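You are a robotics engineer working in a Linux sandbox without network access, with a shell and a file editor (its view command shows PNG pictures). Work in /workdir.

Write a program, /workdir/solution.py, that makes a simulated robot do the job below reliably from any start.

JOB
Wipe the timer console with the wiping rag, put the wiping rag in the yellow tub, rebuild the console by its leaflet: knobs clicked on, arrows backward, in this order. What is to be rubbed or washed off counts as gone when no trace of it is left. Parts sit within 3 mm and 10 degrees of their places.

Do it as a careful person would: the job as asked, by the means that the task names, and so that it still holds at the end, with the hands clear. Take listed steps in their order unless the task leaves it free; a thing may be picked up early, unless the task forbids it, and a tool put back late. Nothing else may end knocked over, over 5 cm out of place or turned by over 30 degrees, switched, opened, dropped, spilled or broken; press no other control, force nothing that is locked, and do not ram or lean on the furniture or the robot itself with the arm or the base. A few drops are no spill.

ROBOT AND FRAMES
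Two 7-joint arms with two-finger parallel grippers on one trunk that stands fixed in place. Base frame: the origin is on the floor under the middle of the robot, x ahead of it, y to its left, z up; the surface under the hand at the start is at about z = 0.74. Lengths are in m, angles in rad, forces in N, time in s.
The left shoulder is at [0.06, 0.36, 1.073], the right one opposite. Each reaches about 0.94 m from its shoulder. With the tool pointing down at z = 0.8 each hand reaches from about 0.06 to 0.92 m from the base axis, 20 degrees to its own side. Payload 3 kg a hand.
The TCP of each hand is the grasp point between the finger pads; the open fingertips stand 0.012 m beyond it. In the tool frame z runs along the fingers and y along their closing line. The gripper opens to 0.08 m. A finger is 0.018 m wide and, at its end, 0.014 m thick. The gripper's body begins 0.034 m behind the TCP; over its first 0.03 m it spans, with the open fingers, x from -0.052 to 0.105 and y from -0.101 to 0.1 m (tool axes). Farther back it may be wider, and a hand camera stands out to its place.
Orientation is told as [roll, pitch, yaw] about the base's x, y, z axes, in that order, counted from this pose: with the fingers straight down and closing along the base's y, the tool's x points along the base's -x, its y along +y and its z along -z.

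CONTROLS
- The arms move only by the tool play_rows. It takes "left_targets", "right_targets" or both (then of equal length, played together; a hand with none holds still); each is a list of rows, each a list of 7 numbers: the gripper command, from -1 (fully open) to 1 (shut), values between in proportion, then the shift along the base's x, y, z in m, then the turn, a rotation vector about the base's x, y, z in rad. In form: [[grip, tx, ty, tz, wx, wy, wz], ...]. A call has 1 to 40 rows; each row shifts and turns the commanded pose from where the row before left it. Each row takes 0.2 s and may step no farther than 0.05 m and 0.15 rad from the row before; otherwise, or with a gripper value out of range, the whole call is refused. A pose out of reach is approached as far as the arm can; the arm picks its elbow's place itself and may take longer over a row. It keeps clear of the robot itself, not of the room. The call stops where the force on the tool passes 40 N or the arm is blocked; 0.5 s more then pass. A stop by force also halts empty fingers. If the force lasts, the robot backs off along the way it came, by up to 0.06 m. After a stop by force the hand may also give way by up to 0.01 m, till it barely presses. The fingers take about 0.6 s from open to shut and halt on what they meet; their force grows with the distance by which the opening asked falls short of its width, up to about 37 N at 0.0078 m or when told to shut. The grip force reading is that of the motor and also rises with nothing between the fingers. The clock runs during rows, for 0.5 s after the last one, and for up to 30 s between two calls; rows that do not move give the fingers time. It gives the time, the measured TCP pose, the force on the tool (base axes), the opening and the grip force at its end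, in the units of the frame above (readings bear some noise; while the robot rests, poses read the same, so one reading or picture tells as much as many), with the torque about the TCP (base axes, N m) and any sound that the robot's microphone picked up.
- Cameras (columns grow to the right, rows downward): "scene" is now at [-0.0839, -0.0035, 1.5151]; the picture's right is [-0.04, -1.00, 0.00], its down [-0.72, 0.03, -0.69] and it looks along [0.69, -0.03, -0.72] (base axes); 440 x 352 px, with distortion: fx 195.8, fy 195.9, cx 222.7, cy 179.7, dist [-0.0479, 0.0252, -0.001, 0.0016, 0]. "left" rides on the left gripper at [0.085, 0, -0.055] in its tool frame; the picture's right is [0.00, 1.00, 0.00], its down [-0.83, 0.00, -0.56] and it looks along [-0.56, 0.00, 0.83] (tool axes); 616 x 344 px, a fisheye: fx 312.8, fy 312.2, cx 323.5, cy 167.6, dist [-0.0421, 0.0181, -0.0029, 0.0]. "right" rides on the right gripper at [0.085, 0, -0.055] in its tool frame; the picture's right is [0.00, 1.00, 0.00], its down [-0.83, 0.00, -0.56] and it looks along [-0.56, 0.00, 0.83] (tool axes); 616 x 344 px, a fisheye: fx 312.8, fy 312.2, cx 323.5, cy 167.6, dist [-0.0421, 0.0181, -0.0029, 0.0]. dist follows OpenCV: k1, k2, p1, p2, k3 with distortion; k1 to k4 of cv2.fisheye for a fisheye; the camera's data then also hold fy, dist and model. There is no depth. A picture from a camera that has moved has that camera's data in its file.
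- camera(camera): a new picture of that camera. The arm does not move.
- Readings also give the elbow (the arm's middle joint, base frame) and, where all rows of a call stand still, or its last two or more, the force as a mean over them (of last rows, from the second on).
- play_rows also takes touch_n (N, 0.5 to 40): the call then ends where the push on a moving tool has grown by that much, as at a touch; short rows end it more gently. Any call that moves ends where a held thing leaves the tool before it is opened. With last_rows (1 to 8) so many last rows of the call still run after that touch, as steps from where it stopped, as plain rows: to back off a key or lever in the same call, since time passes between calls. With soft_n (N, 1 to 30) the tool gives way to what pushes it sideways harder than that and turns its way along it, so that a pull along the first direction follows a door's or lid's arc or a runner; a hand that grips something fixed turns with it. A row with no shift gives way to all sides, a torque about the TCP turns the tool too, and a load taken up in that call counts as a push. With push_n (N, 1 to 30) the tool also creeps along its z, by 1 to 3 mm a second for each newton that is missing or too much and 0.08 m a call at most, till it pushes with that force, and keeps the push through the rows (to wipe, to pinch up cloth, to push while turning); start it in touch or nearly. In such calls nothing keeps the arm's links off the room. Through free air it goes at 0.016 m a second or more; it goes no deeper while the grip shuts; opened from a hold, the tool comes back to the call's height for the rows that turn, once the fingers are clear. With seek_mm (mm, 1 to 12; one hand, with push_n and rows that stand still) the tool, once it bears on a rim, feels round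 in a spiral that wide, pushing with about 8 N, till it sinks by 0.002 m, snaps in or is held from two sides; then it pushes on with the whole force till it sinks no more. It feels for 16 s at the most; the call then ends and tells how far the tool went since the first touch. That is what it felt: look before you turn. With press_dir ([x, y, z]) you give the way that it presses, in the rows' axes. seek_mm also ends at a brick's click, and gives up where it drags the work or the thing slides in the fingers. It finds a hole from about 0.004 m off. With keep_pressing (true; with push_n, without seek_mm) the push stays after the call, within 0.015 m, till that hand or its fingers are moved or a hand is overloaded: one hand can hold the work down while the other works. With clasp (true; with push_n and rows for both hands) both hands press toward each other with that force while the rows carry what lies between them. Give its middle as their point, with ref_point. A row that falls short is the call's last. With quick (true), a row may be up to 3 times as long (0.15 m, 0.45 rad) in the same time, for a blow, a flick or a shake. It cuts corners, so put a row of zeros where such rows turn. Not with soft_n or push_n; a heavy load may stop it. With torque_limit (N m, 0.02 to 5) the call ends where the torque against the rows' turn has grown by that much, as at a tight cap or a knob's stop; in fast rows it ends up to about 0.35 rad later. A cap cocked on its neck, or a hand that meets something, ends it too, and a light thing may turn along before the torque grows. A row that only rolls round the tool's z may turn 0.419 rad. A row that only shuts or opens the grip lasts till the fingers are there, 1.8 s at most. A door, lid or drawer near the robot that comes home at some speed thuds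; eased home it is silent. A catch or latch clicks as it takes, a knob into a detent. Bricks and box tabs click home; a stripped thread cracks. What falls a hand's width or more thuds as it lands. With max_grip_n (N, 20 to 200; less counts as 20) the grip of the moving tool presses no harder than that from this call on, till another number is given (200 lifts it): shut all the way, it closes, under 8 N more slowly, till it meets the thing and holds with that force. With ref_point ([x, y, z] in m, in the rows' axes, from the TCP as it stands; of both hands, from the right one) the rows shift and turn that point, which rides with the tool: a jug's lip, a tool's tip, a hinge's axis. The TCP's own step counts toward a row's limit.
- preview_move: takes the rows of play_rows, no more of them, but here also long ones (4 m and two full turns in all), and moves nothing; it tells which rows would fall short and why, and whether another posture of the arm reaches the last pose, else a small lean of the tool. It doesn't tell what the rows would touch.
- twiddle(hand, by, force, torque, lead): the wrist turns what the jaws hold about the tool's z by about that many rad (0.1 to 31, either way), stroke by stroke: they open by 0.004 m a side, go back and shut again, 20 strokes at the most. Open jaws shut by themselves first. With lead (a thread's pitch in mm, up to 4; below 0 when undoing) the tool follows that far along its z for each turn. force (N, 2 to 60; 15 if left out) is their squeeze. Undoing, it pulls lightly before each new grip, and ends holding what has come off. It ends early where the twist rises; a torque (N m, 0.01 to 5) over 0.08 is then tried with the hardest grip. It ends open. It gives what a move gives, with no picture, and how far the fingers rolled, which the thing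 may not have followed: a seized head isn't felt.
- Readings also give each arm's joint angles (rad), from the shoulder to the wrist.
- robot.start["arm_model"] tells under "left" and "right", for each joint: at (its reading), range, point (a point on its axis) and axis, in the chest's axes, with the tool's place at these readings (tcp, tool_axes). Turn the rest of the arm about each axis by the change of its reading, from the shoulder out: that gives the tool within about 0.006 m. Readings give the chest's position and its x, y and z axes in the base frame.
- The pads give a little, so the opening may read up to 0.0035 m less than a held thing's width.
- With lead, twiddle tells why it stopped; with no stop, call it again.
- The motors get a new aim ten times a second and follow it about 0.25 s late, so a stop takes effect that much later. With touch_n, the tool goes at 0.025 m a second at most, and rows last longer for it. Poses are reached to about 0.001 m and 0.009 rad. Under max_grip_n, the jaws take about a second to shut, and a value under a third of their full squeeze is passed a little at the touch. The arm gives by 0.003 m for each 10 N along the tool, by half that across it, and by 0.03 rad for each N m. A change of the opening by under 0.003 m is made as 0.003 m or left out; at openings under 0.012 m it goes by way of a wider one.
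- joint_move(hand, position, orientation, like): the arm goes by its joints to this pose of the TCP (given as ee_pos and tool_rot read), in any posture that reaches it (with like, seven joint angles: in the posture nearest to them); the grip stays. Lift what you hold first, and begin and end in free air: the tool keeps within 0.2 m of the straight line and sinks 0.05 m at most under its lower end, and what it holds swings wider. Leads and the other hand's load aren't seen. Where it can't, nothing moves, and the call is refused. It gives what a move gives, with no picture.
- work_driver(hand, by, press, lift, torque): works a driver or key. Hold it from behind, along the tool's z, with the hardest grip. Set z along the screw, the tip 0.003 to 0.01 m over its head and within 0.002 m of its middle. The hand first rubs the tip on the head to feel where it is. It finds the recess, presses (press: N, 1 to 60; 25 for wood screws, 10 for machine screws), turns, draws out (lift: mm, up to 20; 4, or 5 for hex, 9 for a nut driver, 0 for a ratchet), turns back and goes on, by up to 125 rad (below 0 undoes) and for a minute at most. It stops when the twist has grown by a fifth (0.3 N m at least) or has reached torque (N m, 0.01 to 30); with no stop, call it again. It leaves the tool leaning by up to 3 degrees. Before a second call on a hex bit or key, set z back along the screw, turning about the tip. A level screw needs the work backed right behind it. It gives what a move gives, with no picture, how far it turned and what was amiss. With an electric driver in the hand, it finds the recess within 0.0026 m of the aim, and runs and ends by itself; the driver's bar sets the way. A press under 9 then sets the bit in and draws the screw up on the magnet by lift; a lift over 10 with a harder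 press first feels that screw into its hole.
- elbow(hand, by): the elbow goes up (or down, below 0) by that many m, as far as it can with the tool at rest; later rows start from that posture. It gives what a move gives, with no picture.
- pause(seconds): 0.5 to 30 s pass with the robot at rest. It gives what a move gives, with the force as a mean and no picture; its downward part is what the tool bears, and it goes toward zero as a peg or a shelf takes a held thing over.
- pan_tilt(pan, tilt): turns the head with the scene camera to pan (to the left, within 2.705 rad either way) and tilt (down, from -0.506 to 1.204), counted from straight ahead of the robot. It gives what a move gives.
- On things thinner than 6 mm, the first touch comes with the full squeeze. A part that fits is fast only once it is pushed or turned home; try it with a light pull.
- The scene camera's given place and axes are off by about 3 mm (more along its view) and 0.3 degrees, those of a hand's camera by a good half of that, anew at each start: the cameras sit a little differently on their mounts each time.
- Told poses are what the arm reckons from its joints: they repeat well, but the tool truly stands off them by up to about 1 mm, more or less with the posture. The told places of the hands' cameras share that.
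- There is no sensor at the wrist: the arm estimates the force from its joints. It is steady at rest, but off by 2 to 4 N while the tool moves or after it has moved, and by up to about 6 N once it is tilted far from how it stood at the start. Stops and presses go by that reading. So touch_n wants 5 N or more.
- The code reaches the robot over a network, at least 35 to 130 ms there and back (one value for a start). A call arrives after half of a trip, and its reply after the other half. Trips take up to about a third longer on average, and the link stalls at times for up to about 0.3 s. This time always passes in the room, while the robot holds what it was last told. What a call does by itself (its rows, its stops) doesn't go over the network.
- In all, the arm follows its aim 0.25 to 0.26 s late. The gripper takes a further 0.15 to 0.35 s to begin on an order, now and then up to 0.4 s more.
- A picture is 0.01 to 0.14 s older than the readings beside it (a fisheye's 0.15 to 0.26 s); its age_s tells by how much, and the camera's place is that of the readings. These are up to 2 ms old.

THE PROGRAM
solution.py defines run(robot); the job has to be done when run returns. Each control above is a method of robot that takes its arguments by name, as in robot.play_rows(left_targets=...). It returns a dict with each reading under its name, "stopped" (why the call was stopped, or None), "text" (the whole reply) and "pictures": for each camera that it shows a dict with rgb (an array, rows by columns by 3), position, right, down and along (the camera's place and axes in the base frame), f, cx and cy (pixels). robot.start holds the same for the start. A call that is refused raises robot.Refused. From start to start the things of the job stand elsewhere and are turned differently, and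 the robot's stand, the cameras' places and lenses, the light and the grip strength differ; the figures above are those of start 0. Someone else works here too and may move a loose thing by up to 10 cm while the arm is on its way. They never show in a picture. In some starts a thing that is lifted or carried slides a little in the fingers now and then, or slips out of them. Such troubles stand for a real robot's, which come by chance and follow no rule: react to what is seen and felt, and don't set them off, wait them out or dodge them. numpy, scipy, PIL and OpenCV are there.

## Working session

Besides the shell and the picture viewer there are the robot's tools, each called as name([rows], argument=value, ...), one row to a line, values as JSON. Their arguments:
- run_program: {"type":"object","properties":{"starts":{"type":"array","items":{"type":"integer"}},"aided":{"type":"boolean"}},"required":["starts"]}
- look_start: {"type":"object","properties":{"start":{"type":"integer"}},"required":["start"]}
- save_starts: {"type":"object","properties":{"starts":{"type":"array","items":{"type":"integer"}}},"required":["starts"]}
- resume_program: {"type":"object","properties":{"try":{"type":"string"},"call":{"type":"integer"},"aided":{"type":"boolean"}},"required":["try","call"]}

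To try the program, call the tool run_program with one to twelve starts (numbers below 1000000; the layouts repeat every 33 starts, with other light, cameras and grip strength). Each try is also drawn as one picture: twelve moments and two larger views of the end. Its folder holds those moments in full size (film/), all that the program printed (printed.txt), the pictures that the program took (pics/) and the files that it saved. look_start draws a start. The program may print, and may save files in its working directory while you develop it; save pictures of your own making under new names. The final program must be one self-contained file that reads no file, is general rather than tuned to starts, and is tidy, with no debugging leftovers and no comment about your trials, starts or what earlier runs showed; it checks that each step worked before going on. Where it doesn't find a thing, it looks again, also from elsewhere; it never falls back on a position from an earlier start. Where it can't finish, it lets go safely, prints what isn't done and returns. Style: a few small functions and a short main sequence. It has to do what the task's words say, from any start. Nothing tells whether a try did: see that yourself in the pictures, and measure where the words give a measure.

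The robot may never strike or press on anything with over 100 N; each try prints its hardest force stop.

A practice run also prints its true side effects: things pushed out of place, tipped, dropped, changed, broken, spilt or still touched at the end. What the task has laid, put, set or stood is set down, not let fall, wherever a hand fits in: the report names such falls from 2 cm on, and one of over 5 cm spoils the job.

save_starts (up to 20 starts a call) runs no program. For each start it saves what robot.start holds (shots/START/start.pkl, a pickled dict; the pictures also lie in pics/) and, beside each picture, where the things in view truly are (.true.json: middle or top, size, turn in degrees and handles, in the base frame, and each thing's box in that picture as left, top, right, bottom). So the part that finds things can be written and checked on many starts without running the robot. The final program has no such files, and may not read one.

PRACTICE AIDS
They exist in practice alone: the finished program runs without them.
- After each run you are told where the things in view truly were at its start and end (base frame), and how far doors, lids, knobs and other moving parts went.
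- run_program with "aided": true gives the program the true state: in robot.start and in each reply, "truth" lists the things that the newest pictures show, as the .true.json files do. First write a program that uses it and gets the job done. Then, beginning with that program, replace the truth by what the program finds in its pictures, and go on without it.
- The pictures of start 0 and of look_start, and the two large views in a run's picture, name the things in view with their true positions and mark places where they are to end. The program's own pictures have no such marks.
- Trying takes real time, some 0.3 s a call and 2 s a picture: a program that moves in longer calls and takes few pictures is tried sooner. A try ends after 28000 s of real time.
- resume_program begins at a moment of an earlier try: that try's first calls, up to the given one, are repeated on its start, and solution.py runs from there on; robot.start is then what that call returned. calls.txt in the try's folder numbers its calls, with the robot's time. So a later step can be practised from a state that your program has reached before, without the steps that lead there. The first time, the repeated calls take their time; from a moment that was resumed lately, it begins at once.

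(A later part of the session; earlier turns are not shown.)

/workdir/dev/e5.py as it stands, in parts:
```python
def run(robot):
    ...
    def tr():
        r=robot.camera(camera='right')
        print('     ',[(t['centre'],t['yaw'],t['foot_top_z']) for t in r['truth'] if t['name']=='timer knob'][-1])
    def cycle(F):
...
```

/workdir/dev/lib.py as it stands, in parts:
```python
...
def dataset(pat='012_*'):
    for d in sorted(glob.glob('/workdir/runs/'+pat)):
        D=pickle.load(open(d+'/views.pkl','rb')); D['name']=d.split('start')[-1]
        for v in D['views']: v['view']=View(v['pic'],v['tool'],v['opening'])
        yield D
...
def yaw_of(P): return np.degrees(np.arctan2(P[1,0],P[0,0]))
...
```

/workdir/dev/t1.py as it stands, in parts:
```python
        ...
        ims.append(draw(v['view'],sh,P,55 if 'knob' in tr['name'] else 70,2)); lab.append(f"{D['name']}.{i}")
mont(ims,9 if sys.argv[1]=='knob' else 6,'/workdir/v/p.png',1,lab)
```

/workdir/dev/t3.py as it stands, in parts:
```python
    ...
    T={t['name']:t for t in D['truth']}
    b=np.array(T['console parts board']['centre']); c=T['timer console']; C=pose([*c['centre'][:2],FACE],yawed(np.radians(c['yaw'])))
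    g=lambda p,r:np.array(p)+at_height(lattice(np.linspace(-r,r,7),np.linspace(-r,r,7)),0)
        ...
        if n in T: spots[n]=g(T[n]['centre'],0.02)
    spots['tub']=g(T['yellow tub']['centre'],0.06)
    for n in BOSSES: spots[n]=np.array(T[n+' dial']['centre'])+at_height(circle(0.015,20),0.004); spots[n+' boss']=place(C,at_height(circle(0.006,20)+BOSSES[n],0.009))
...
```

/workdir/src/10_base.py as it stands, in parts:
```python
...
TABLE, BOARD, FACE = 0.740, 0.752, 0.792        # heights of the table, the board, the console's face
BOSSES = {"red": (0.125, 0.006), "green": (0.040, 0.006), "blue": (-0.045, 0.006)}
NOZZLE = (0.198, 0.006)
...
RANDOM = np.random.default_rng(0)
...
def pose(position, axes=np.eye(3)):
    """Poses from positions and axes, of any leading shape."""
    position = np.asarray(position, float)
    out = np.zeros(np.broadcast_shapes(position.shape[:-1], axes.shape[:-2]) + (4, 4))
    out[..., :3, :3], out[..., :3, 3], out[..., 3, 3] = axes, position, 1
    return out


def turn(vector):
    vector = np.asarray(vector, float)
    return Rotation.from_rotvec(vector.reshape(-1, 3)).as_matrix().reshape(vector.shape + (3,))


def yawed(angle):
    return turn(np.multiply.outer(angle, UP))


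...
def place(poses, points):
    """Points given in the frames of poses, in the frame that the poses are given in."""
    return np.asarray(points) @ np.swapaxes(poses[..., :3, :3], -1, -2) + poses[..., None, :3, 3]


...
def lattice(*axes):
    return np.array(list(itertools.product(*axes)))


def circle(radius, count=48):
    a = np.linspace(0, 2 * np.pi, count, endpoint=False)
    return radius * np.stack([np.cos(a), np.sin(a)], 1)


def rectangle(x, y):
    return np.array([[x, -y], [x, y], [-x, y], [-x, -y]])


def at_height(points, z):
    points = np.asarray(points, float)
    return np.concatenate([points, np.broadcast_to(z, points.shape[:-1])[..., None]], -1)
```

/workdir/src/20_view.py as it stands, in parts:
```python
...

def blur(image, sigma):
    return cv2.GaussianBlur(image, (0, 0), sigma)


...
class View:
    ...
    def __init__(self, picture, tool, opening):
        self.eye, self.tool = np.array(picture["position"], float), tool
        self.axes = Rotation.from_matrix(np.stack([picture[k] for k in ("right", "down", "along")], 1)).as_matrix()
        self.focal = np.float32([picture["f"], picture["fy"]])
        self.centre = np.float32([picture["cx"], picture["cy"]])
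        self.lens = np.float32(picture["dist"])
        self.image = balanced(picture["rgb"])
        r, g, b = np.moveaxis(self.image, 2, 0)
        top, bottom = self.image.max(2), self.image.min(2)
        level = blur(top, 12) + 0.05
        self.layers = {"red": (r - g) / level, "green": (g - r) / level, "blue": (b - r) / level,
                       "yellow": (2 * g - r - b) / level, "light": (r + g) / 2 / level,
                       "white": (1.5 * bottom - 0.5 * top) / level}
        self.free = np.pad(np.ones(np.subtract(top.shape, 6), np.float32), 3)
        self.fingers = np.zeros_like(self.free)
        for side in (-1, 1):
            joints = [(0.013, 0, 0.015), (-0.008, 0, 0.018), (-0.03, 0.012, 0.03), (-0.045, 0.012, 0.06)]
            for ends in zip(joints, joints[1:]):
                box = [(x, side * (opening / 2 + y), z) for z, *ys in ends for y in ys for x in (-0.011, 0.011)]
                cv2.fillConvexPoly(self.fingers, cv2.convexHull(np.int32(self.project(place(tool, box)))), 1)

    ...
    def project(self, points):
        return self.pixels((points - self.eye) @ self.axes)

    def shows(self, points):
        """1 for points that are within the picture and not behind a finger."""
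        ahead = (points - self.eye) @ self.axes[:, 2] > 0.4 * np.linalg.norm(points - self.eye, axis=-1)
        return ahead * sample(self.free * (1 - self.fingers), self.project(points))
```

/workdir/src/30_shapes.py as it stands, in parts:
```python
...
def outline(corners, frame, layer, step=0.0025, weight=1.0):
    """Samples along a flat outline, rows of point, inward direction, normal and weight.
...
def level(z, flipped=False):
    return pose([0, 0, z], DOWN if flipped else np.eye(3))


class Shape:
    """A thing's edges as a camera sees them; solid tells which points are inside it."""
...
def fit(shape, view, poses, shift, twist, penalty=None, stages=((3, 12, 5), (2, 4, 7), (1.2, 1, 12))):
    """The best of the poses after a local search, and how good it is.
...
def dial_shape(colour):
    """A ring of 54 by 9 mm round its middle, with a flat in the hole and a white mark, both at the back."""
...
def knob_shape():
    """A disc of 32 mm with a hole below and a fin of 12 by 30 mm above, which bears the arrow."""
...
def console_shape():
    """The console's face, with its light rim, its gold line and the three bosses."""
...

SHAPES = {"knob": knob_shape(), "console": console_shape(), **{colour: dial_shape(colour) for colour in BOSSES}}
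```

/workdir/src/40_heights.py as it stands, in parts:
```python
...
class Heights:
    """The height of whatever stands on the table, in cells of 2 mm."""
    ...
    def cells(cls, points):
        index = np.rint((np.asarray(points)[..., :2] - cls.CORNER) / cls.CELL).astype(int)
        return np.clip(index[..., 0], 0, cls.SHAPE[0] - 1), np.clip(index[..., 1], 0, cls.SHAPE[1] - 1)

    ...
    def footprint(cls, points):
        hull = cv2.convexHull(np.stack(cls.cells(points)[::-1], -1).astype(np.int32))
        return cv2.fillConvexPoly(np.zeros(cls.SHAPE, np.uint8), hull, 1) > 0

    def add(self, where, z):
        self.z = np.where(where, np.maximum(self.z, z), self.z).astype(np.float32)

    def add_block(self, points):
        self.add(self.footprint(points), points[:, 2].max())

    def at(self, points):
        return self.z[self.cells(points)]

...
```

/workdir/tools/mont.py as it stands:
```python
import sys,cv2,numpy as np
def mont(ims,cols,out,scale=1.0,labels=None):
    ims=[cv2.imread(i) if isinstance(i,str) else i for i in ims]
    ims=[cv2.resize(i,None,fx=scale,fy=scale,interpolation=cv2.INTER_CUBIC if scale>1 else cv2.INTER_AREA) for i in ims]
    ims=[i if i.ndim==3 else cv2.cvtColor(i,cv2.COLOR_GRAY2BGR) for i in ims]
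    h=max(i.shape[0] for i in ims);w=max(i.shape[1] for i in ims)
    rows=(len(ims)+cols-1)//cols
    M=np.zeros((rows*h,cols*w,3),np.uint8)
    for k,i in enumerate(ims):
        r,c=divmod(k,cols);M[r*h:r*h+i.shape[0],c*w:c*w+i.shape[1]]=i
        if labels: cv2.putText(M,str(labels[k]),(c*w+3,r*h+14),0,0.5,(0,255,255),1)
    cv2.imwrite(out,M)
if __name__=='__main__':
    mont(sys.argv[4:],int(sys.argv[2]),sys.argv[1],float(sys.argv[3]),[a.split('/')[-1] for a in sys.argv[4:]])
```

```bash
cd /workdir; python3 - <<'E'
s=open('src/20_view.py').read()
s=s.replace('''def blur(image, sigma):''','''TINTS = {"red": (-25, 13, 0.38, 1), "wood": (22, 37, 0.3, 0.62), "yellow": (38, 62, 0.45, 1),
         "green": (105, 160, 0.28, 1), "teal": (170, 200, 0.35, 1), "rag": (203, 220, 0.33, 0.64),
         "blue": (214, 234, 0.53, 1), "grey": (-30, 330, 0, 0.13)}      # hue from, to; saturation from, to


def blur(image, sigma):''')
s=s.replace('''        self.free = np.pad(''','''        hue, saturation, _ = np.moveaxis(cv2.cvtColor(blur(self.image, 0.7), cv2.COLOR_RGB2HSV), 2, 0)
        self.tints = {name: np.float32(((hue - low) % 360 <= high - low) & (pale <= saturation) & (saturation <= deep)
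                                       & (top > 0.07)) for name, (low, high, pale, deep) in TINTS.items()}
        self.free = np.pad(''')
open('src/20_view.py','w').write(s)
s=open('src/30_shapes.py').read()
s=s.replace('''SHAPES = {"knob": knob_shape(), "console": console_shape(), **{colour: dial_shape(colour) for colour in BOSSES}}
''','''LEAFLET_SLOPE = np.radians(54)
SHAPES = {"knob": knob_shape(), "console": console_shape(), **{colour: dial_shape(colour) for colour in BOSSES},
          "tub": Shape([outline(rectangle(0.085, 0.09), level(0), "yellow", 0.008)]),
          "leaflet": Shape([outline(rectangle(0.21, 0.16) + [0, 0.16], pose([0, 0, 0], turn([LEAFLET_SLOPE, 0, 0])),
                                    "white", 0.008)])}
''')
open('src/30_shapes.py','w').write(s)
E
cat >> src/40_heights.py <<'E'
class Overhead:
    """Pictures laid onto the height map, each cell from the views that look down on it most steeply."""

    def __init__(self, views, heights, above=0.0):
        points = at_height(Heights.XY, heights.z + above).astype(np.float32)
        self.views, self.pixels, self.weights = views, [view.project(points) for view in views], []
        for view in views:
            sight = np.float32(view.eye) - points
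            weight = view.shows(points) * (sight[..., 2] / np.linalg.norm(sight, axis=-1)) ** 10
            for rise in (0.01, 0.025, 0.04):
                weight *= heights.at(points + rise * sight / sight[..., 2:]) < points[..., 2] + rise
            self.weights.append(np.float32(weight))
        self.seen = sum(self.weights) > 0.002

    def __call__(self, picture_of):
        total = sum(weight * cv2.remap(picture_of(view), pixels, None, cv2.INTER_LINEAR)
                    for view, pixels, weight in zip(self.views, self.pixels, self.weights))
        return self.seen * total / (sum(self.weights) + 1e-9)

    def tint(self, name):
        return self(lambda view: view.tints[name])


def disc(radius):
    return cv2.getStructuringElement(cv2.MORPH_ELLIPSE, (2 * round(radius / Heights.CELL) + 1,) * 2)


def opened(image, radius):
    return cv2.morphologyEx(np.float32(image), cv2.MORPH_OPEN, disc(radius))


def depth_within(mask):
    return Heights.CELL * cv2.distanceTransform(np.uint8(mask), cv2.DIST_L2, 5)


def largest(mask):
    _, labels, stats, _ = cv2.connectedComponentsWithStats(np.uint8(mask))
    return labels == 1 + stats[1:, cv2.CC_STAT_AREA].argmax() if len(stats) > 1 else labels > 0


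def peaks(image, least, most=6):
    """The places of a map's highest peaks, the highest first."""
    image, found = image.copy(), []
    while len(found) < most and image.max() > least:
        found.append(Heights.XY[np.unravel_index(image.argmax(), image.shape)])
        image[np.linalg.norm(Heights.XY - found[-1], axis=-1) < 0.03] = 0
    return found


E
cat > src/50_scene.py <<'E'
# ---------------------------------------------------------------- finding things

def best_fit(name, views, seeds, shift, twist, least):
    """The pose of a large thing from the view that shows it best, or None."""
    if not len(seeds):
        return None
    found, score = max((fit(SHAPES[name], view, seeds, shift, twist, stages=((5, 6, 4), (2.5, 2, 5), (1.2, 1, 15)))
                        for view in views), key=lambda result: result[1])
    return found if score > least else None


def find_console(views):
    """From its red and its blue boss, then by its edges."""
    overhead = Overhead(views, Heights(FACE + 0.008))
    reds, blues = (peaks(blur(overhead.tint(colour), 4), 0.15) for colour in ("red", "blue"))
    seeds = [pose([*red, FACE], yawed(np.arctan2(*(red - blue)[::-1]))) @ pose(-at_height(BOSSES["red"], 0))
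             for red in reds for blue in blues if abs(np.linalg.norm(red - blue) - 0.17) < 0.02]
    return best_fit("console", views, seeds, 0.003, (0.02, 0.02, 0.015), 0.15)


def find_tub(views):
    yellow = Overhead(views, Heights(TABLE + 0.04)).tint("yellow") > 0.5
    spots = peaks(blur(np.float32(yellow), 20), 0.4, 8)
    seeds = [pose([*spot, TABLE + 0.055], yawed(yaw)) for spot in spots for yaw in np.arange(0, np.pi, 0.1)]
    return best_fit("tub", views, seeds, (0.008, 0.008, 0), (0, 0, 0.04), 0.2)


def find_board(views):
    """The corners of the wooden board."""
    wood = Overhead(views, Heights(BOARD)).tint("wood") > 0.6
    wood = largest(cv2.morphologyEx(opened(wood, 0.004), cv2.MORPH_CLOSE, disc(0.02)))
    if wood.sum() * Heights.CELL ** 2 < 0.03:
        return None
    return at_height(cv2.boxPoints(cv2.minAreaRect(np.float32(Heights.XY[wood]))), BOARD)


def find_leaflet(views, board):
    """The middle of the leaflet's foot, which stands behind the board."""
    back = board[np.argsort(board[:, 0])[2:], :2].mean(0)
    grid = lattice(np.arange(0, 0.15, 0.01), np.arange(-0.1, 0.1, 0.015), np.radians([-96, -90, -84]))
    seeds = pose(at_height(back + grid[:, :2], TABLE), yawed(grid[:, 2]))
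    return best_fit("leaflet", views, seeds, (0.004, 0.006, 0), (0, 0, 0.02), 0.03)


def find_rag(views, heights):
    """The cells that the rag covers."""
    rag = largest(opened(blur(Overhead(views, heights, 0.012).tint("rag"), 2) > 0.45, 0.006))
    return rag if rag.sum() * Heights.CELL ** 2 > 0.002 else None


def find_spots(kind, overhead, heights):
    """Places where there may be a dial of that colour, or a knob, the likeliest first."""
    if kind == "knob":
        white = blur(overhead(lambda view: view.layers["white"]), 1)
        strength = blur(opened(white - opened(np.where(overhead.seen, white, 2), 0.021), 0.005), 3)
    else:
        strength = cv2.filter2D(overhead.tint(kind), -1, disc(0.028) / disc(0.028).sum()) - 0.15
    spots = peaks(strength * (heights.z < FACE + 0.025), 0.06)
    return [np.array([*spot, heights.at(spot) + 0.008]) for spot in spots]


class Scene:
    """What stands where, as last seen."""

    def __init__(self):
        self.console = self.tub = self.board = self.leaflet = self.rag = None
        self.fixed, self.clothes, self.bare = Heights(), Heights(), None
        self.spots, self.fitted = {}, []

    def survey(self, views):
        def newest(found, known):
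            return known if found is None else found

        self.console, self.tub = newest(find_console(views), self.console), newest(find_tub(views), self.tub)
        self.board = newest(find_board(views), self.board)
        if self.board is not None:
            self.leaflet = newest(find_leaflet(views, self.board), self.leaflet)
        if any(thing is None for thing in (self.console, self.tub, self.board, self.leaflet)):
            return False
        self.fixed, self.clothes = Heights(), Heights()
        self.fixed.add_block(self.board)
        across, behind = np.moveaxis((Heights.XY - self.leaflet[:2, 3]) @ self.leaflet[:2, :2], -1, 0)
        self.fixed.add((abs(across) < 0.218) & (abs(behind - 0.1) < 0.105), TABLE + (behind + 0.008) * np.tan(LEAFLET_SLOPE))
        heights = self.heights()
        overhead = Overhead(views, heights, 0.008)
        cloth = opened((overhead.tint("yellow") + overhead.tint("teal") > 0.5) & ~self.over_tub(0.012), 0.008)
        inside = depth_within(cv2.morphologyEx(cloth, cv2.MORPH_CLOSE, disc(0.012)))
        self.clothes.add(inside > 0, TABLE + np.minimum(0.01 + 1.8 * inside, 0.11))
        self.bare = (blur(overhead.tint("grey"), 2) > 0.6) & (heights.z < TABLE + 0.002)
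        self.spots = {kind: find_spots(kind, overhead, heights) for kind in (*BOSSES, "knob")}
        self.rag = find_rag(views, heights)
        return True

    def over_tub(self, margin):
        return Heights.footprint(place(self.tub, at_height(rectangle(0.085 + margin, 0.09 + margin), 0)))

    def seat(self, kind, boss):
        """Where a part belongs."""
        return self.console @ pose([*BOSSES[boss], 0.020 if kind == "knob" else 0.0045])

    def heights(self, clothes=True):
        heights = Heights()
        heights.z = np.maximum(self.fixed.z, self.clothes.z if clothes else TABLE)
        heights.add(self.over_tub(0.003) & ~self.over_tub(-0.012), self.tub[2, 3])
        blocks = [(rectangle(0.233, 0.063), 0), (circle(0.015) + NOZZLE, 0.026)]
        for boss, spot in BOSSES.items():
            blocks += [(circle(0.029 if (boss, boss) in self.fitted else 0.012) + spot, 0.009),
                       (circle(0.018) + spot, 0.031) if ("knob", boss) in self.fitted else (circle(0.004) + spot, 0.019)]
        for corners, top in blocks:
            heights.add_block(place(self.console, at_height(corners, top)))
        return heights


E
cd dev; cat > t4.py <<'E'
from lib import *
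ims=[];lab=[];SC={}
for D in dataset():
    T={t['name']:t for t in D['truth']}; views=[v['view'] for v in D['views'][:5]]
    t0=time.time(); S=Scene(); ok=S.survey(views); dt=time.time()-t0
    e=lambda P,n,o=(0,0):(np.round((P[:2,3]+o-T[n]['centre'][:2])*1000).astype(int).tolist(),round(float((yaw_of(P)-T[n]['yaw']+45)%90-45),1)) if P is not None else None
    print(D['name'],ok,'%.1fs'%dt,'con',e(S.console,'timer console'),'tub',e(S.tub,'yellow tub'),'leaf',e(S.leaflet,'console leaflet',(0.0965,0)),'board',np.round(1000*(np.r_[S.board[:,:2].min(0),S.board[:,:2].max(0)]-np.tile(T['console parts board']['centre'][:2],2)-[-.13,-.3,.13,.3])))
    if not ok: continue
    for k,sp in S.spots.items():
        tr=[np.array(t['centre']) for t in D['truth'] if t['name']==('timer knob' if k=='knob' else k+' dial')]
        print('   ',k,[int(1000*min(np.linalg.norm(s[:2]-c[:2]) for c in tr)) for s in sp],end='')
    print()
    H=S.heights(); O=Overhead(views,H,0.008)
    im=np.uint8(np.clip(np.stack([O(lambda v:np.ascontiguousarray(v.image[...,i])) for i in (2,1,0)],-1)*255,0,255)).copy()
    for k,sp in S.spots.items():
        for j,s in enumerate(sp): r,c=Heights.cells(s); cv2.circle(im,(int(c),int(r)),14,(255,0,255),1); cv2.putText(im,k[0]+str(j),(int(c),int(r)),0,0.5,(0,255,255))
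    hm=cv2.applyColorMap(np.uint8(np.clip((H.z-TABLE)/0.12,0,1)*255),cv2.COLORMAP_JET); hm[S.bare]=(90,90,90); hm[S.rag]=(255,255,255)
    ims+=[im[::-1,::-1].copy(),hm[::-1,::-1].copy()]; lab+=[D['name']]*2
mont(ims,4,'/workdir/v/p.png',0.58,lab)
E
python3 t4.py
```

```text
38 True 5.1s con ([-1, 0], 0.1) tub ([-4, 0], 0.4) leaf ([2, -2], 0.2) board [-1. -2. -1.  2.]
    red [3, 33, 27, 30, 32, 30]    green [1, 30, 30, 29, 31]    blue [2, 31, 32, 31, 29, 29]    knob [1, 4, 191, 70, 7, 386]
39 True 4.8s con ([-1, 0], 0.1) tub ([-4, -2], 0.2) leaf ([3, 0], 0.1) board [-1.  2. -1. -0.]
    red [1, 29, 29, 31, 31]    green [3, 32, 29, 33, 27, 31]    blue [1, 29, 30, 30, 30, 31]    knob [155, 4, 53, 9, 50, 64]
50 True 4.3s con ([0, -1], 0.2) tub ([-3, -3], 0.2) leaf ([0, 1], 0.3) board [-1.  0. -1. -2.]
    red [2, 31, 29, 28, 32, 34]    green [4, 34, 31, 27, 32, 26]    blue [4, 27, 26, 29, 31, 34]    knob [3, 3, 207, 208, 170, 366]
54 True 4.2s con ([-3, 0], -0.1) tub ([-8, 0], -0.0) leaf ([-1, -2], -0.1) board [-5. -2. -1.  4.]
    red [2, 32, 30, 28, 31, 28]    green [2, 32, 30, 31, 28, 29]    blue [4, 29, 31, 26, 33, 35]    knob [190, 3, 391, 132, 5, 96]
58 True 4.4s con ([-1, 2], 0.2) tub ([1, 0], -0.8) leaf ([-1, 2], -0.7) board [-1.  4. -3.  2.]
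    red [2, 31, 29, 32, 28]    green [2, 31, 32, 28, 28, 32]    blue [5, 25, 26, 30, 31, 34]    knob [3, 244, 6, 141, 168, 154]
62 True 5.0s con ([1, -2], 0.2) tub ([-4, 0], 0.1) leaf ([2, 0], 0.6) board [-1. -3.  2.  3.]
    red [1, 30, 28, 31, 30]    green [1, 31, 29, 30, 30, 32]    blue [1, 30, 30, 28, 32]    knob [5, 55, 110, 139, 161, 70]
64 True 4.4s con ([1, -3], -0.1) tub ([1, 1], -0.4) leaf ([2, -3], 0.3) board [ 1. -2. -1. -2.]
    red [3, 31, 28, 33, 29, 27]    green [4, 34, 33, 26, 29, 32]    blue [2, 32, 29, 27, 28, 32]    knob [10, 118, 187, 399, 67, 69]
66 True 4.3s con ([0, 0], 0.3) tub ([-2, -1], -0.5) leaf ([3, 7], -0.3) board [-1.  2. -1. -0.]
    red [1, 29, 29, 31, 31]    green [1, 31, 29, 29, 31, 33]    blue [3, 27, 29, 33, 31, 226]    knob [6, 93, 4, 3, 139, 35]
```

View /workdir/v/p.png

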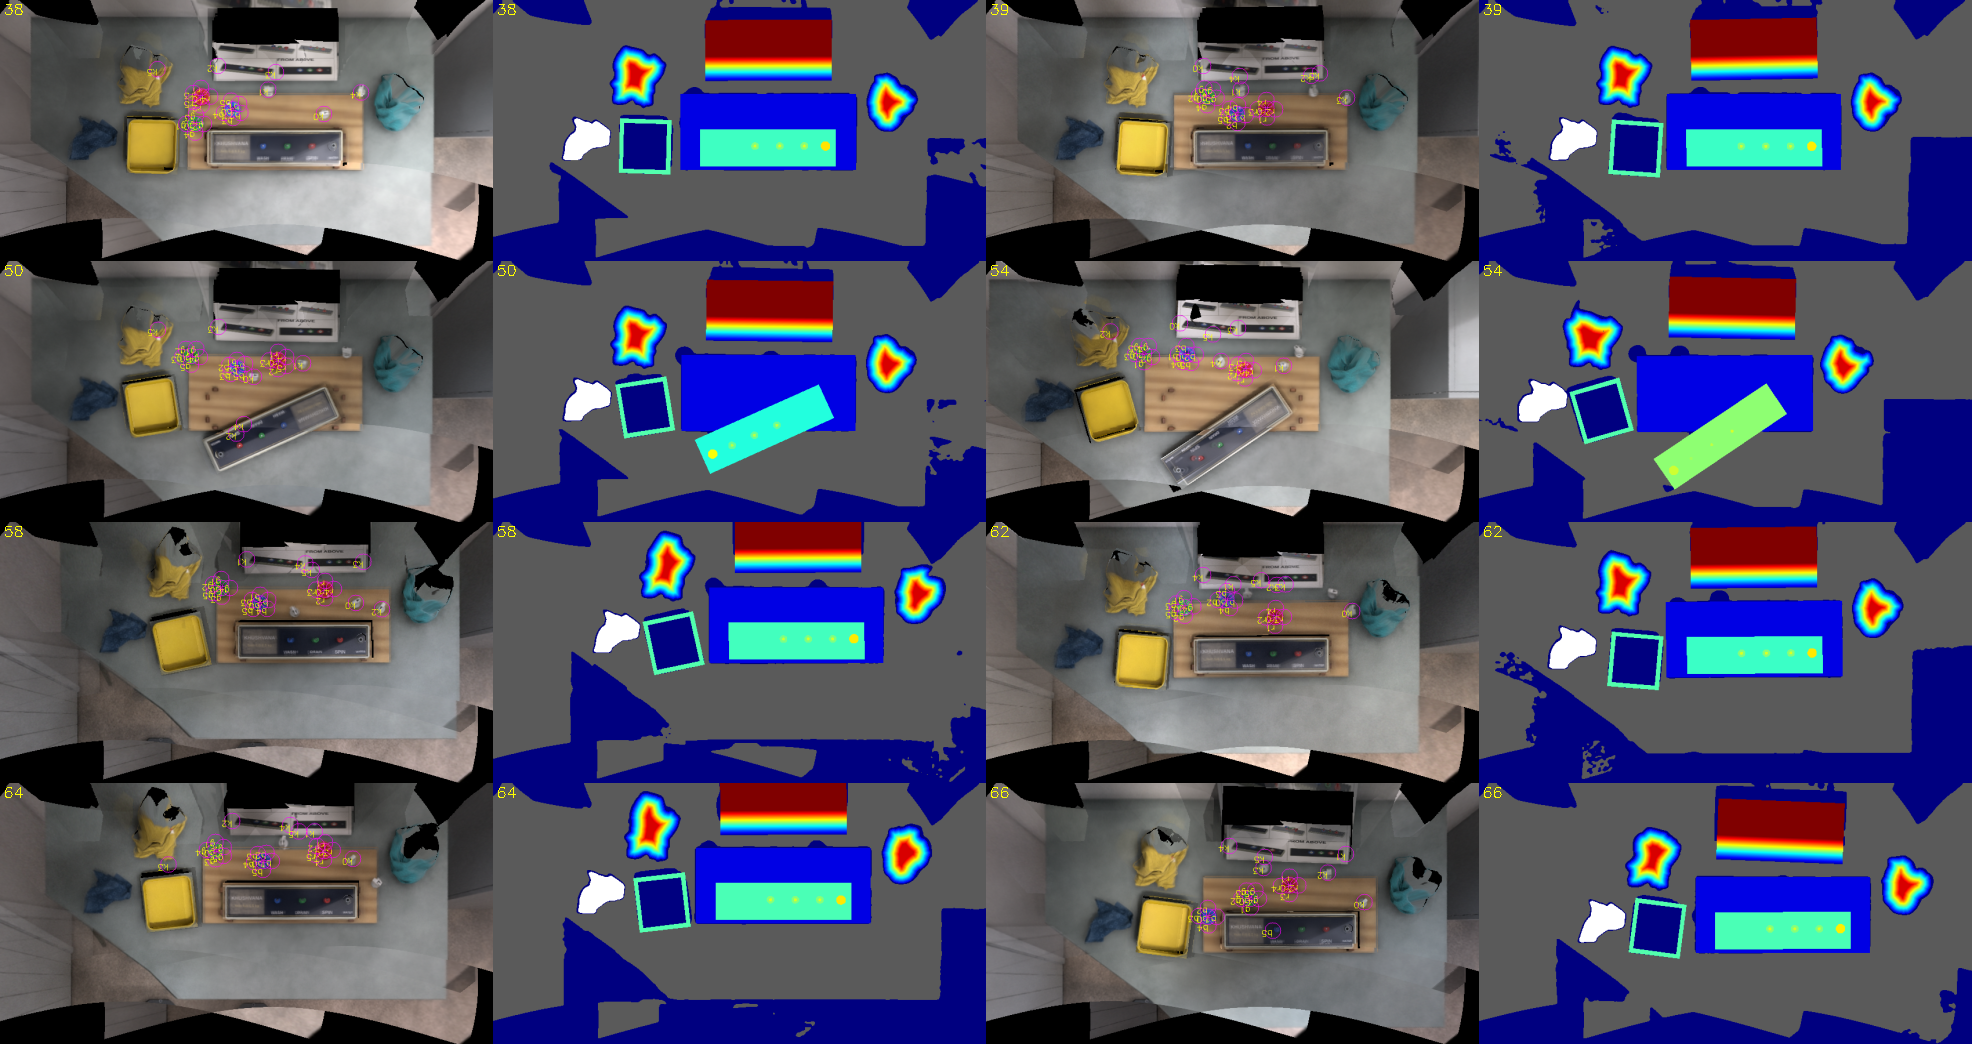

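```bash
cd /workdir; python3 - <<'E'
s=open('src/40_heights.py').read()
s=s.replace('''    image, found = image.copy(), []
    while len(found) < most and image.max() > least:
        found.append(Heights.XY[np.unravel_index(image.argmax(), image.shape)])
        image[np.linalg.norm(Heights.XY - found[-1], axis=-1) < 0.03] = 0
    return found
''','''    image = np.float32(image + 1e-4 * RANDOM.random(image.shape))
    tops = (image == cv2.dilate(image, disc(0.024))) & (image > least)
    return list(Heights.XY[tops][np.argsort(-image[tops])[:most]])
''')
open('src/40_heights.py','w').write(s)
E
cd dev; cat > t5.py <<'E'
from lib import *
ims=[];lab=[];SC={}
for D in dataset():
    views=[v['view'] for v in D['views'][:5]]
    S=Scene(); ok=S.survey(views); SC[D['name']]=S
    H=S.heights(False); O=Overhead(views,H,0.008)
    raw=O(lambda v:(1.5*v.image.min(2)-0.5*v.image.max(2))/np.median(v.image.max(2)))
    w=O(lambda v:v.layers['white'])
    r,c=Heights.cells(S.board.mean(0)); cut=lambda a:np.uint8(np.clip(a[r-20:r+120,c-190:c+190][::-1,::-1],0,1)*255)
    ims+=[cut(raw/2),cut(w/1.5)]; lab+=[D['name']]*2
mont(ims,4,'/workdir/v/p.png',1.3,lab); pickle.dump(SC,open('sc.pkl','wb'))
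E
python3 t5.py
```

```text
(no output)
```

View /workdir/v/p.png

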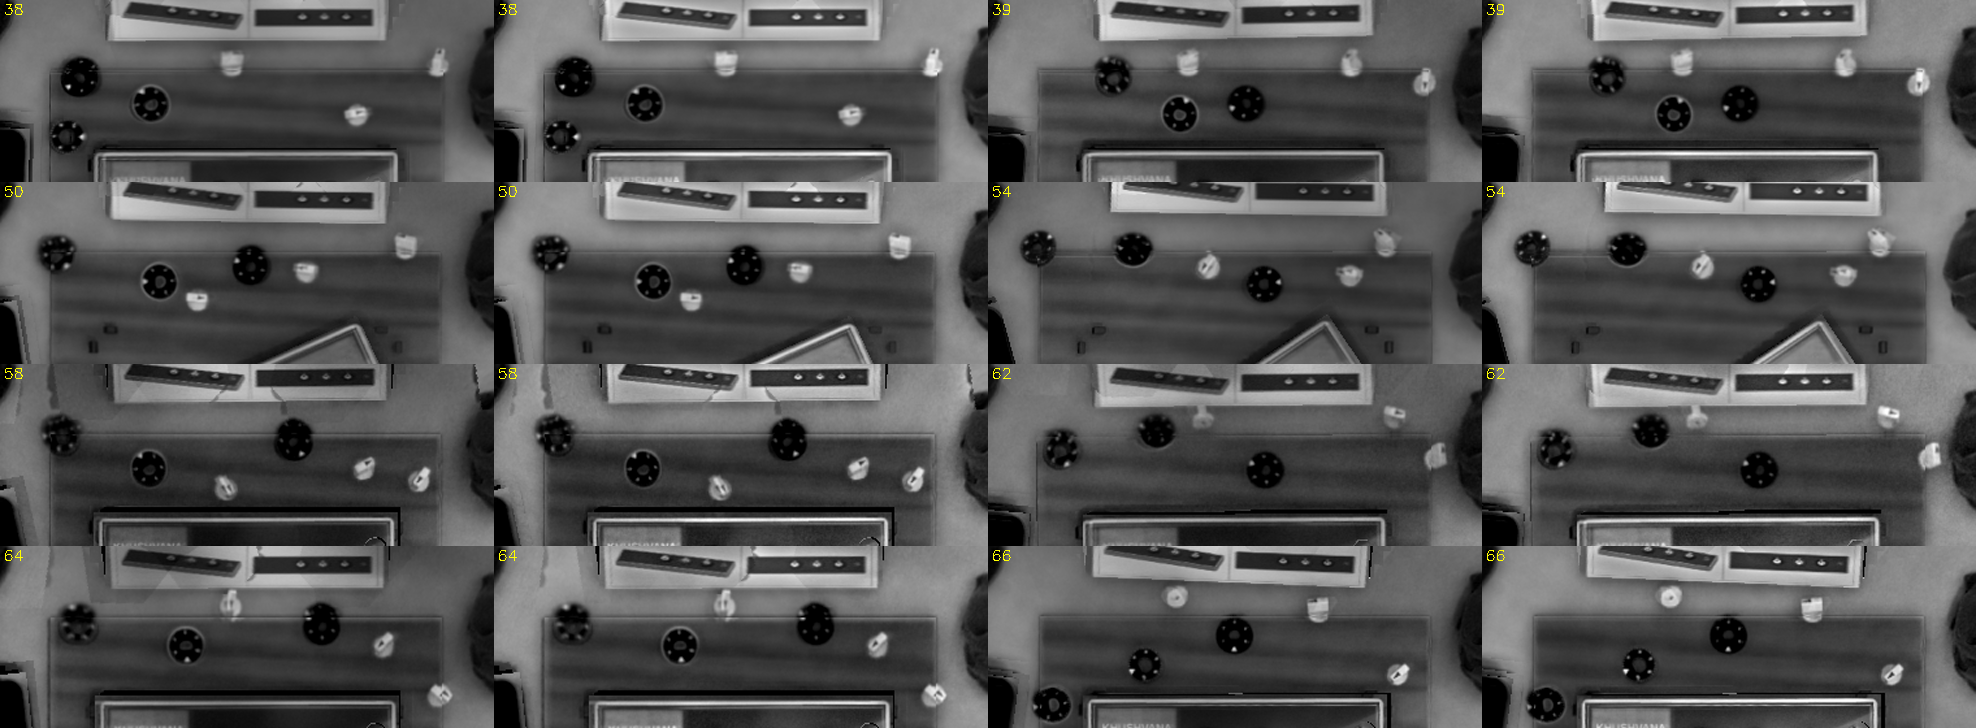

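```bash
cd /workdir; python3 - <<'E'
s=open('src/50_scene.py').read()
a=s.index('def find_spots'); b=s.index('class Scene')
s=s[:a]+s[b:]
s=s.replace('''        self.spots = {kind: find_spots(kind, overhead, heights) for kind in (*BOSSES, "knob")}
''','''        self.spots = {kind: self.find_spots(kind, overhead) for kind in (*BOSSES, "knob")}
''')
s=s.replace('''    def over_tub(self, margin):
        return Heights.footprint(place(self.tub, at_height(rectangle(0.085 + margin, 0.09 + margin), 0)))
''','''    def find_spots(self, kind, overhead):
        """Places where there may be a knob, or the dial of that colour, the likeliest first."""
        heights = self.heights(clothes=False)
        rim = self.over_console(0.005) & ~self.over_console(-0.014)
        usable = overhead.seen & (self.fixed.z < BOARD + 0.001) & (self.clothes.z < TABLE + 0.02) & ~rim
        if kind == "knob":
            for boss in (boss for part, boss in self.fitted if part == "knob"):
                usable &= ~Heights.footprint(place(self.seat("knob", boss), at_height(circle(0.03), 0)))
            white = blur(overhead(lambda view: view.layers["white"]), 1)
            strength = blur(usable * (white - opened(np.where(usable, white, 2), 0.021)), 4)
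            strength[self.over_console(0.012)] *= 0.25
        else:
            strength = cv2.filter2D(usable * overhead.tint(kind), -1, disc(0.028) / disc(0.028).sum()) - 0.15
        return [np.array([*spot, heights.at(spot) + 0.008]) for spot in peaks(strength, 0.06)]

    def over_tub(self, margin):
        return Heights.footprint(place(self.tub, at_height(rectangle(0.085 + margin, 0.09 + margin), 0)))

    def over_console(self, margin):
        return Heights.footprint(place(self.console, at_height(rectangle(0.23 + margin, 0.06 + margin), 0)))
''')
s=s.replace('''        heights = self.heights()
        overhead = Overhead(views, heights, 0.008)''','''        heights = self.heights()
        overhead = Overhead(views, heights, 0.008)''')
s=s.replace('''self.fixed.add((abs(across) < 0.218) & (abs(behind - 0.1) < 0.105), TABLE + (behind + 0.008) * np.tan(LEAFLET_SLOPE))''','''self.fixed.add((abs(across) < 0.218) & (abs(behind - 0.1) < 0.103),
                       TABLE + np.maximum(behind + 0.005, 0.01) * np.tan(LEAFLET_SLOPE))''')
open('src/50_scene.py','w').write(s)
s=open('dev/t4.py').read()
s=s.replace("print('   ',k,","print(' ',k,").replace("S.heights(); O","S.heights(False); O")
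open('dev/t4.py','w').write(s)
E
cd dev; sed -i 's/^        return \[np.array(\[\*spot, heights.at(spot) + 0.008\]) for spot in peaks(strength, 0.06)\]/&/' ../src/50_scene.py; python3 t4.py | grep knob
```

```text
  red [3]  green [1]  blue [2]  knob [3, 4, 7, 400, 246, 528]
  red [1]  green [3]  blue [1]  knob [4, 5, 5, 379, 487, 234]
  red [2]  green [4]  blue [4]  knob [3, 1, 2, 344, 414, 273]
  red [2]  green [2]  blue [4]  knob [3, 2, 305, 376, 1, 352]
  red [2]  green [2]  blue [5]  knob [2, 2, 2, 261, 386, 507]
  red [1]  green [1]  blue [1]  knob [7, 225, 3, 8, 512, 354]
  red [3]  green [4]  blue [2]  knob [6, 399, 261, 534, 5, 6]
  red [1]  green [1]  blue [3, 226]  knob [3, 3, 2, 286, 478, 285]
```

```bash
cd /workdir/dev; cat > t5.py <<'E'
from lib import *
import lib
ims=[];lab=[]
keep=[]; pk=lib.peaks
def spy(im,least,most=6): keep.append(im); return pk(im,least,most)
lib.peaks=spy
for D in dataset():
    views=[v['view'] for v in D['views'][:5]]
    S=Scene(); ok=S.survey(views); st=keep[-1]
    print(D['name'],[(np.round(s[:2],2).tolist(),round(float(st[Heights.cells(s)]),2)) for s in S.spots['knob']])
    ims+=[np.uint8(np.clip(st[::-1,::-1]/0.4,0,1)*255)]; lab+=[D['name']]
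mont(ims,3,'/workdir/v/p.png',0.6,lab)
E
python3 t5.py
```

```text
38 [([0.71, -0.37], 0.58), ([0.79, -0.18], 0.54), ([0.78, -0.5], 0.4), ([0.72, 0.22], 0.36), ([0.76, -0.74], 0.35), ([0.64, 0.33], 0.34)]
39 [([0.79, -0.13], 0.47), ([0.76, -0.5], 0.46), ([0.78, -0.38], 0.4), ([0.72, 0.24], 0.4), ([0.63, 0.33], 0.36), ([0.76, -0.73], 0.34)]
50 [([0.7, -0.13], 0.57), ([0.75, -0.29], 0.54), ([0.79, -0.45], 0.38), ([0.72, 0.22], 0.37), ([0.72, 0.29], 0.35), ([0.76, -0.73], 0.34)]
54 [([0.74, -0.28], 0.55), ([0.75, -0.06], 0.48), ([0.76, -0.63], 0.36), ([0.72, 0.32], 0.33), ([0.79, -0.33], 0.31), ([1.1, 0.01], 0.3)]
58 [([0.82, -0.48], 0.57), ([0.8, -0.57], 0.56), ([0.79, -0.27], 0.47), ([0.85, -0.82], 0.44), ([0.82, 0.12], 0.34), ([0.73, 0.24], 0.27)]
62 [([0.79, -0.51], 0.55), ([0.81, -0.73], 0.36), ([0.85, -0.15], 0.34), ([0.86, -0.44], 0.33), ([0.67, 0.33], 0.31), ([1.1, 0.11], 0.25)]
64 [([0.83, -0.47], 0.52), ([0.82, 0.17], 0.42), ([0.86, -0.78], 0.38), ([0.73, 0.28], 0.37), ([0.76, -0.55], 0.36), ([0.9, -0.23], 0.33)]
66 [([0.69, -0.55], 0.57), ([0.81, -0.21], 0.52), ([0.79, -0.43], 0.52), ([0.64, 0.02], 0.45), ([0.63, 0.24], 0.4), ([0.75, -0.83], 0.4)]
```

View /workdir/v/p.png

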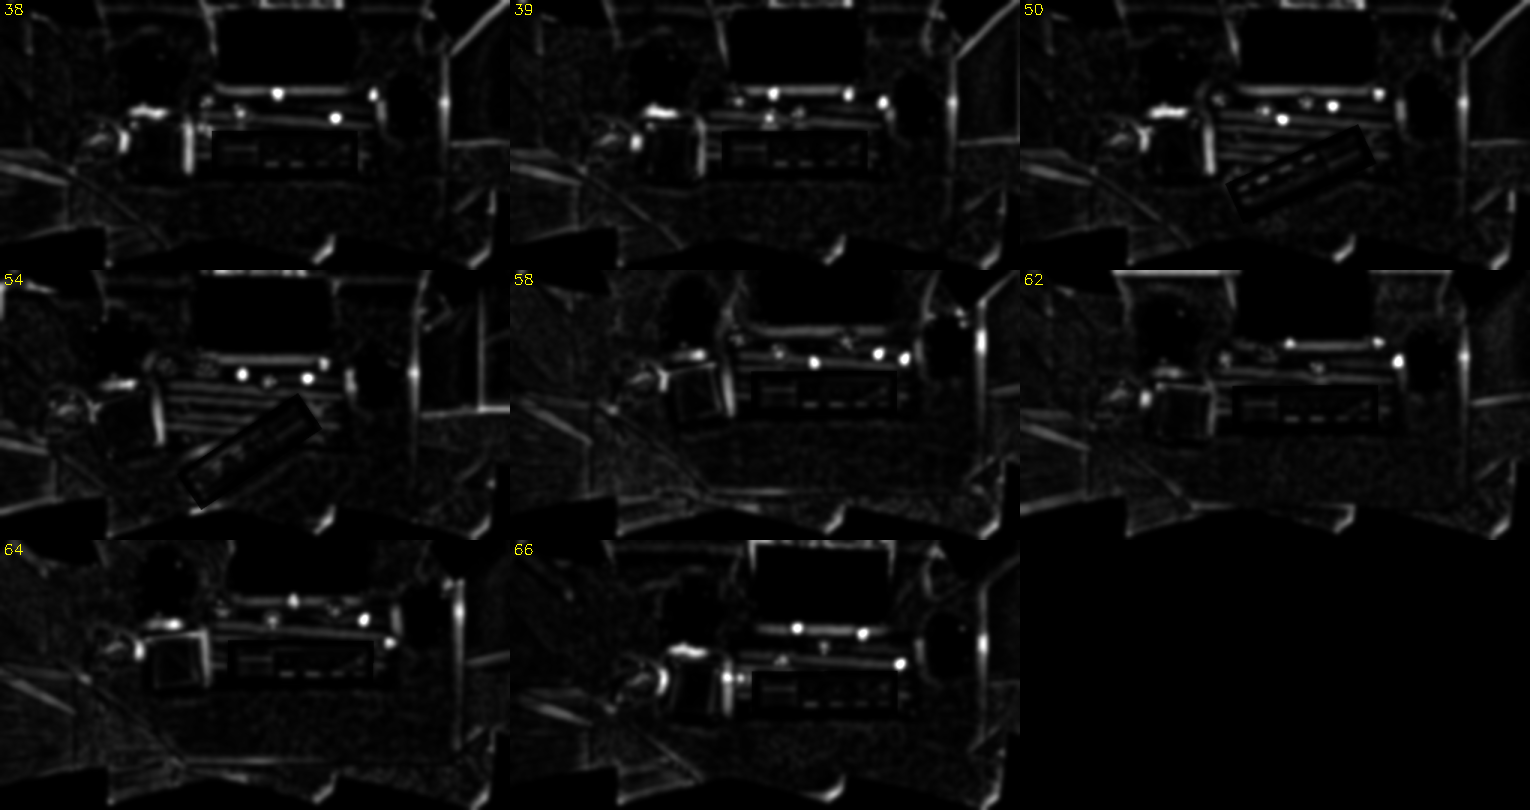

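```bash
cd /workdir; python3 - <<'E'
s=open('src/50_scene.py').read()
s=s.replace('''            white = blur(overhead(lambda view: view.layers["white"]), 1)
            strength = blur(usable * (white - opened(np.where(usable, white, 2), 0.021)), 4)
            strength[self.over_console(0.012)] *= 0.25
''','''            white = usable * overhead(lambda view: view.layers["white"])
            around = cv2.dilate(blur(white, 2.5), disc(0.03) - np.pad(disc(0.028), 1))
            strength = blur(blur(white, 3) - np.maximum(around, 0.6), 1.5) + 0.04
''')
open('src/50_scene.py','w').write(s)
E
cd dev; python3 t5.py
```

```text
38 [([0.79, -0.18], 0.43), ([0.71, -0.37], 0.43), ([0.79, -0.5], 0.37), ([1.09, -0.38], 0.24), ([0.55, -0.16], 0.17), ([0.55, -0.24], 0.13)]
39 [([0.76, -0.5], 0.4), ([0.79, -0.13], 0.39), ([0.78, -0.38], 0.31), ([1.09, -0.38], 0.25), ([0.55, -0.16], 0.19), ([0.26, -0.35], 0.16)]
50 [([0.74, -0.3], 0.4), ([0.7, -0.13], 0.39), ([0.79, -0.45], 0.36), ([0.5, -0.06], 0.3), ([0.57, -0.21], 0.22), ([0.54, -0.14], 0.2)]
54 [([0.74, -0.28], 0.4), ([0.79, -0.33], 0.29), ([0.75, -0.06], 0.28), ([1.09, -0.25], 0.21), ([0.26, -0.34], 0.18), ([0.55, -0.1], 0.17)]
58 [([0.8, -0.57], 0.41), ([0.82, -0.48], 0.4), ([0.79, -0.27], 0.29), ([0.65, -0.42], 0.2), ([0.65, -0.26], 0.12), ([0.65, -0.34], 0.1)]
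62 [([0.79, -0.51], 0.46), ([0.86, -0.44], 0.33), ([0.86, -0.15], 0.32), ([0.6, -0.16], 0.16), ([0.61, -0.32], 0.15), ([0.24, -0.85], 0.11)]
64 [([0.84, -0.47], 0.34), ([0.9, -0.23], 0.29), ([0.76, -0.55], 0.27), ([0.66, -0.37], 0.2), ([0.65, -0.3], 0.12), ([0.65, -0.21], 0.1)]
66 [([0.79, -0.43], 0.45), ([0.81, -0.21], 0.45), ([0.69, -0.55], 0.41), ([1.06, -0.66], 0.16), ([1.09, -0.31], 0.15), ([0.25, -0.33], 0.15)]
```

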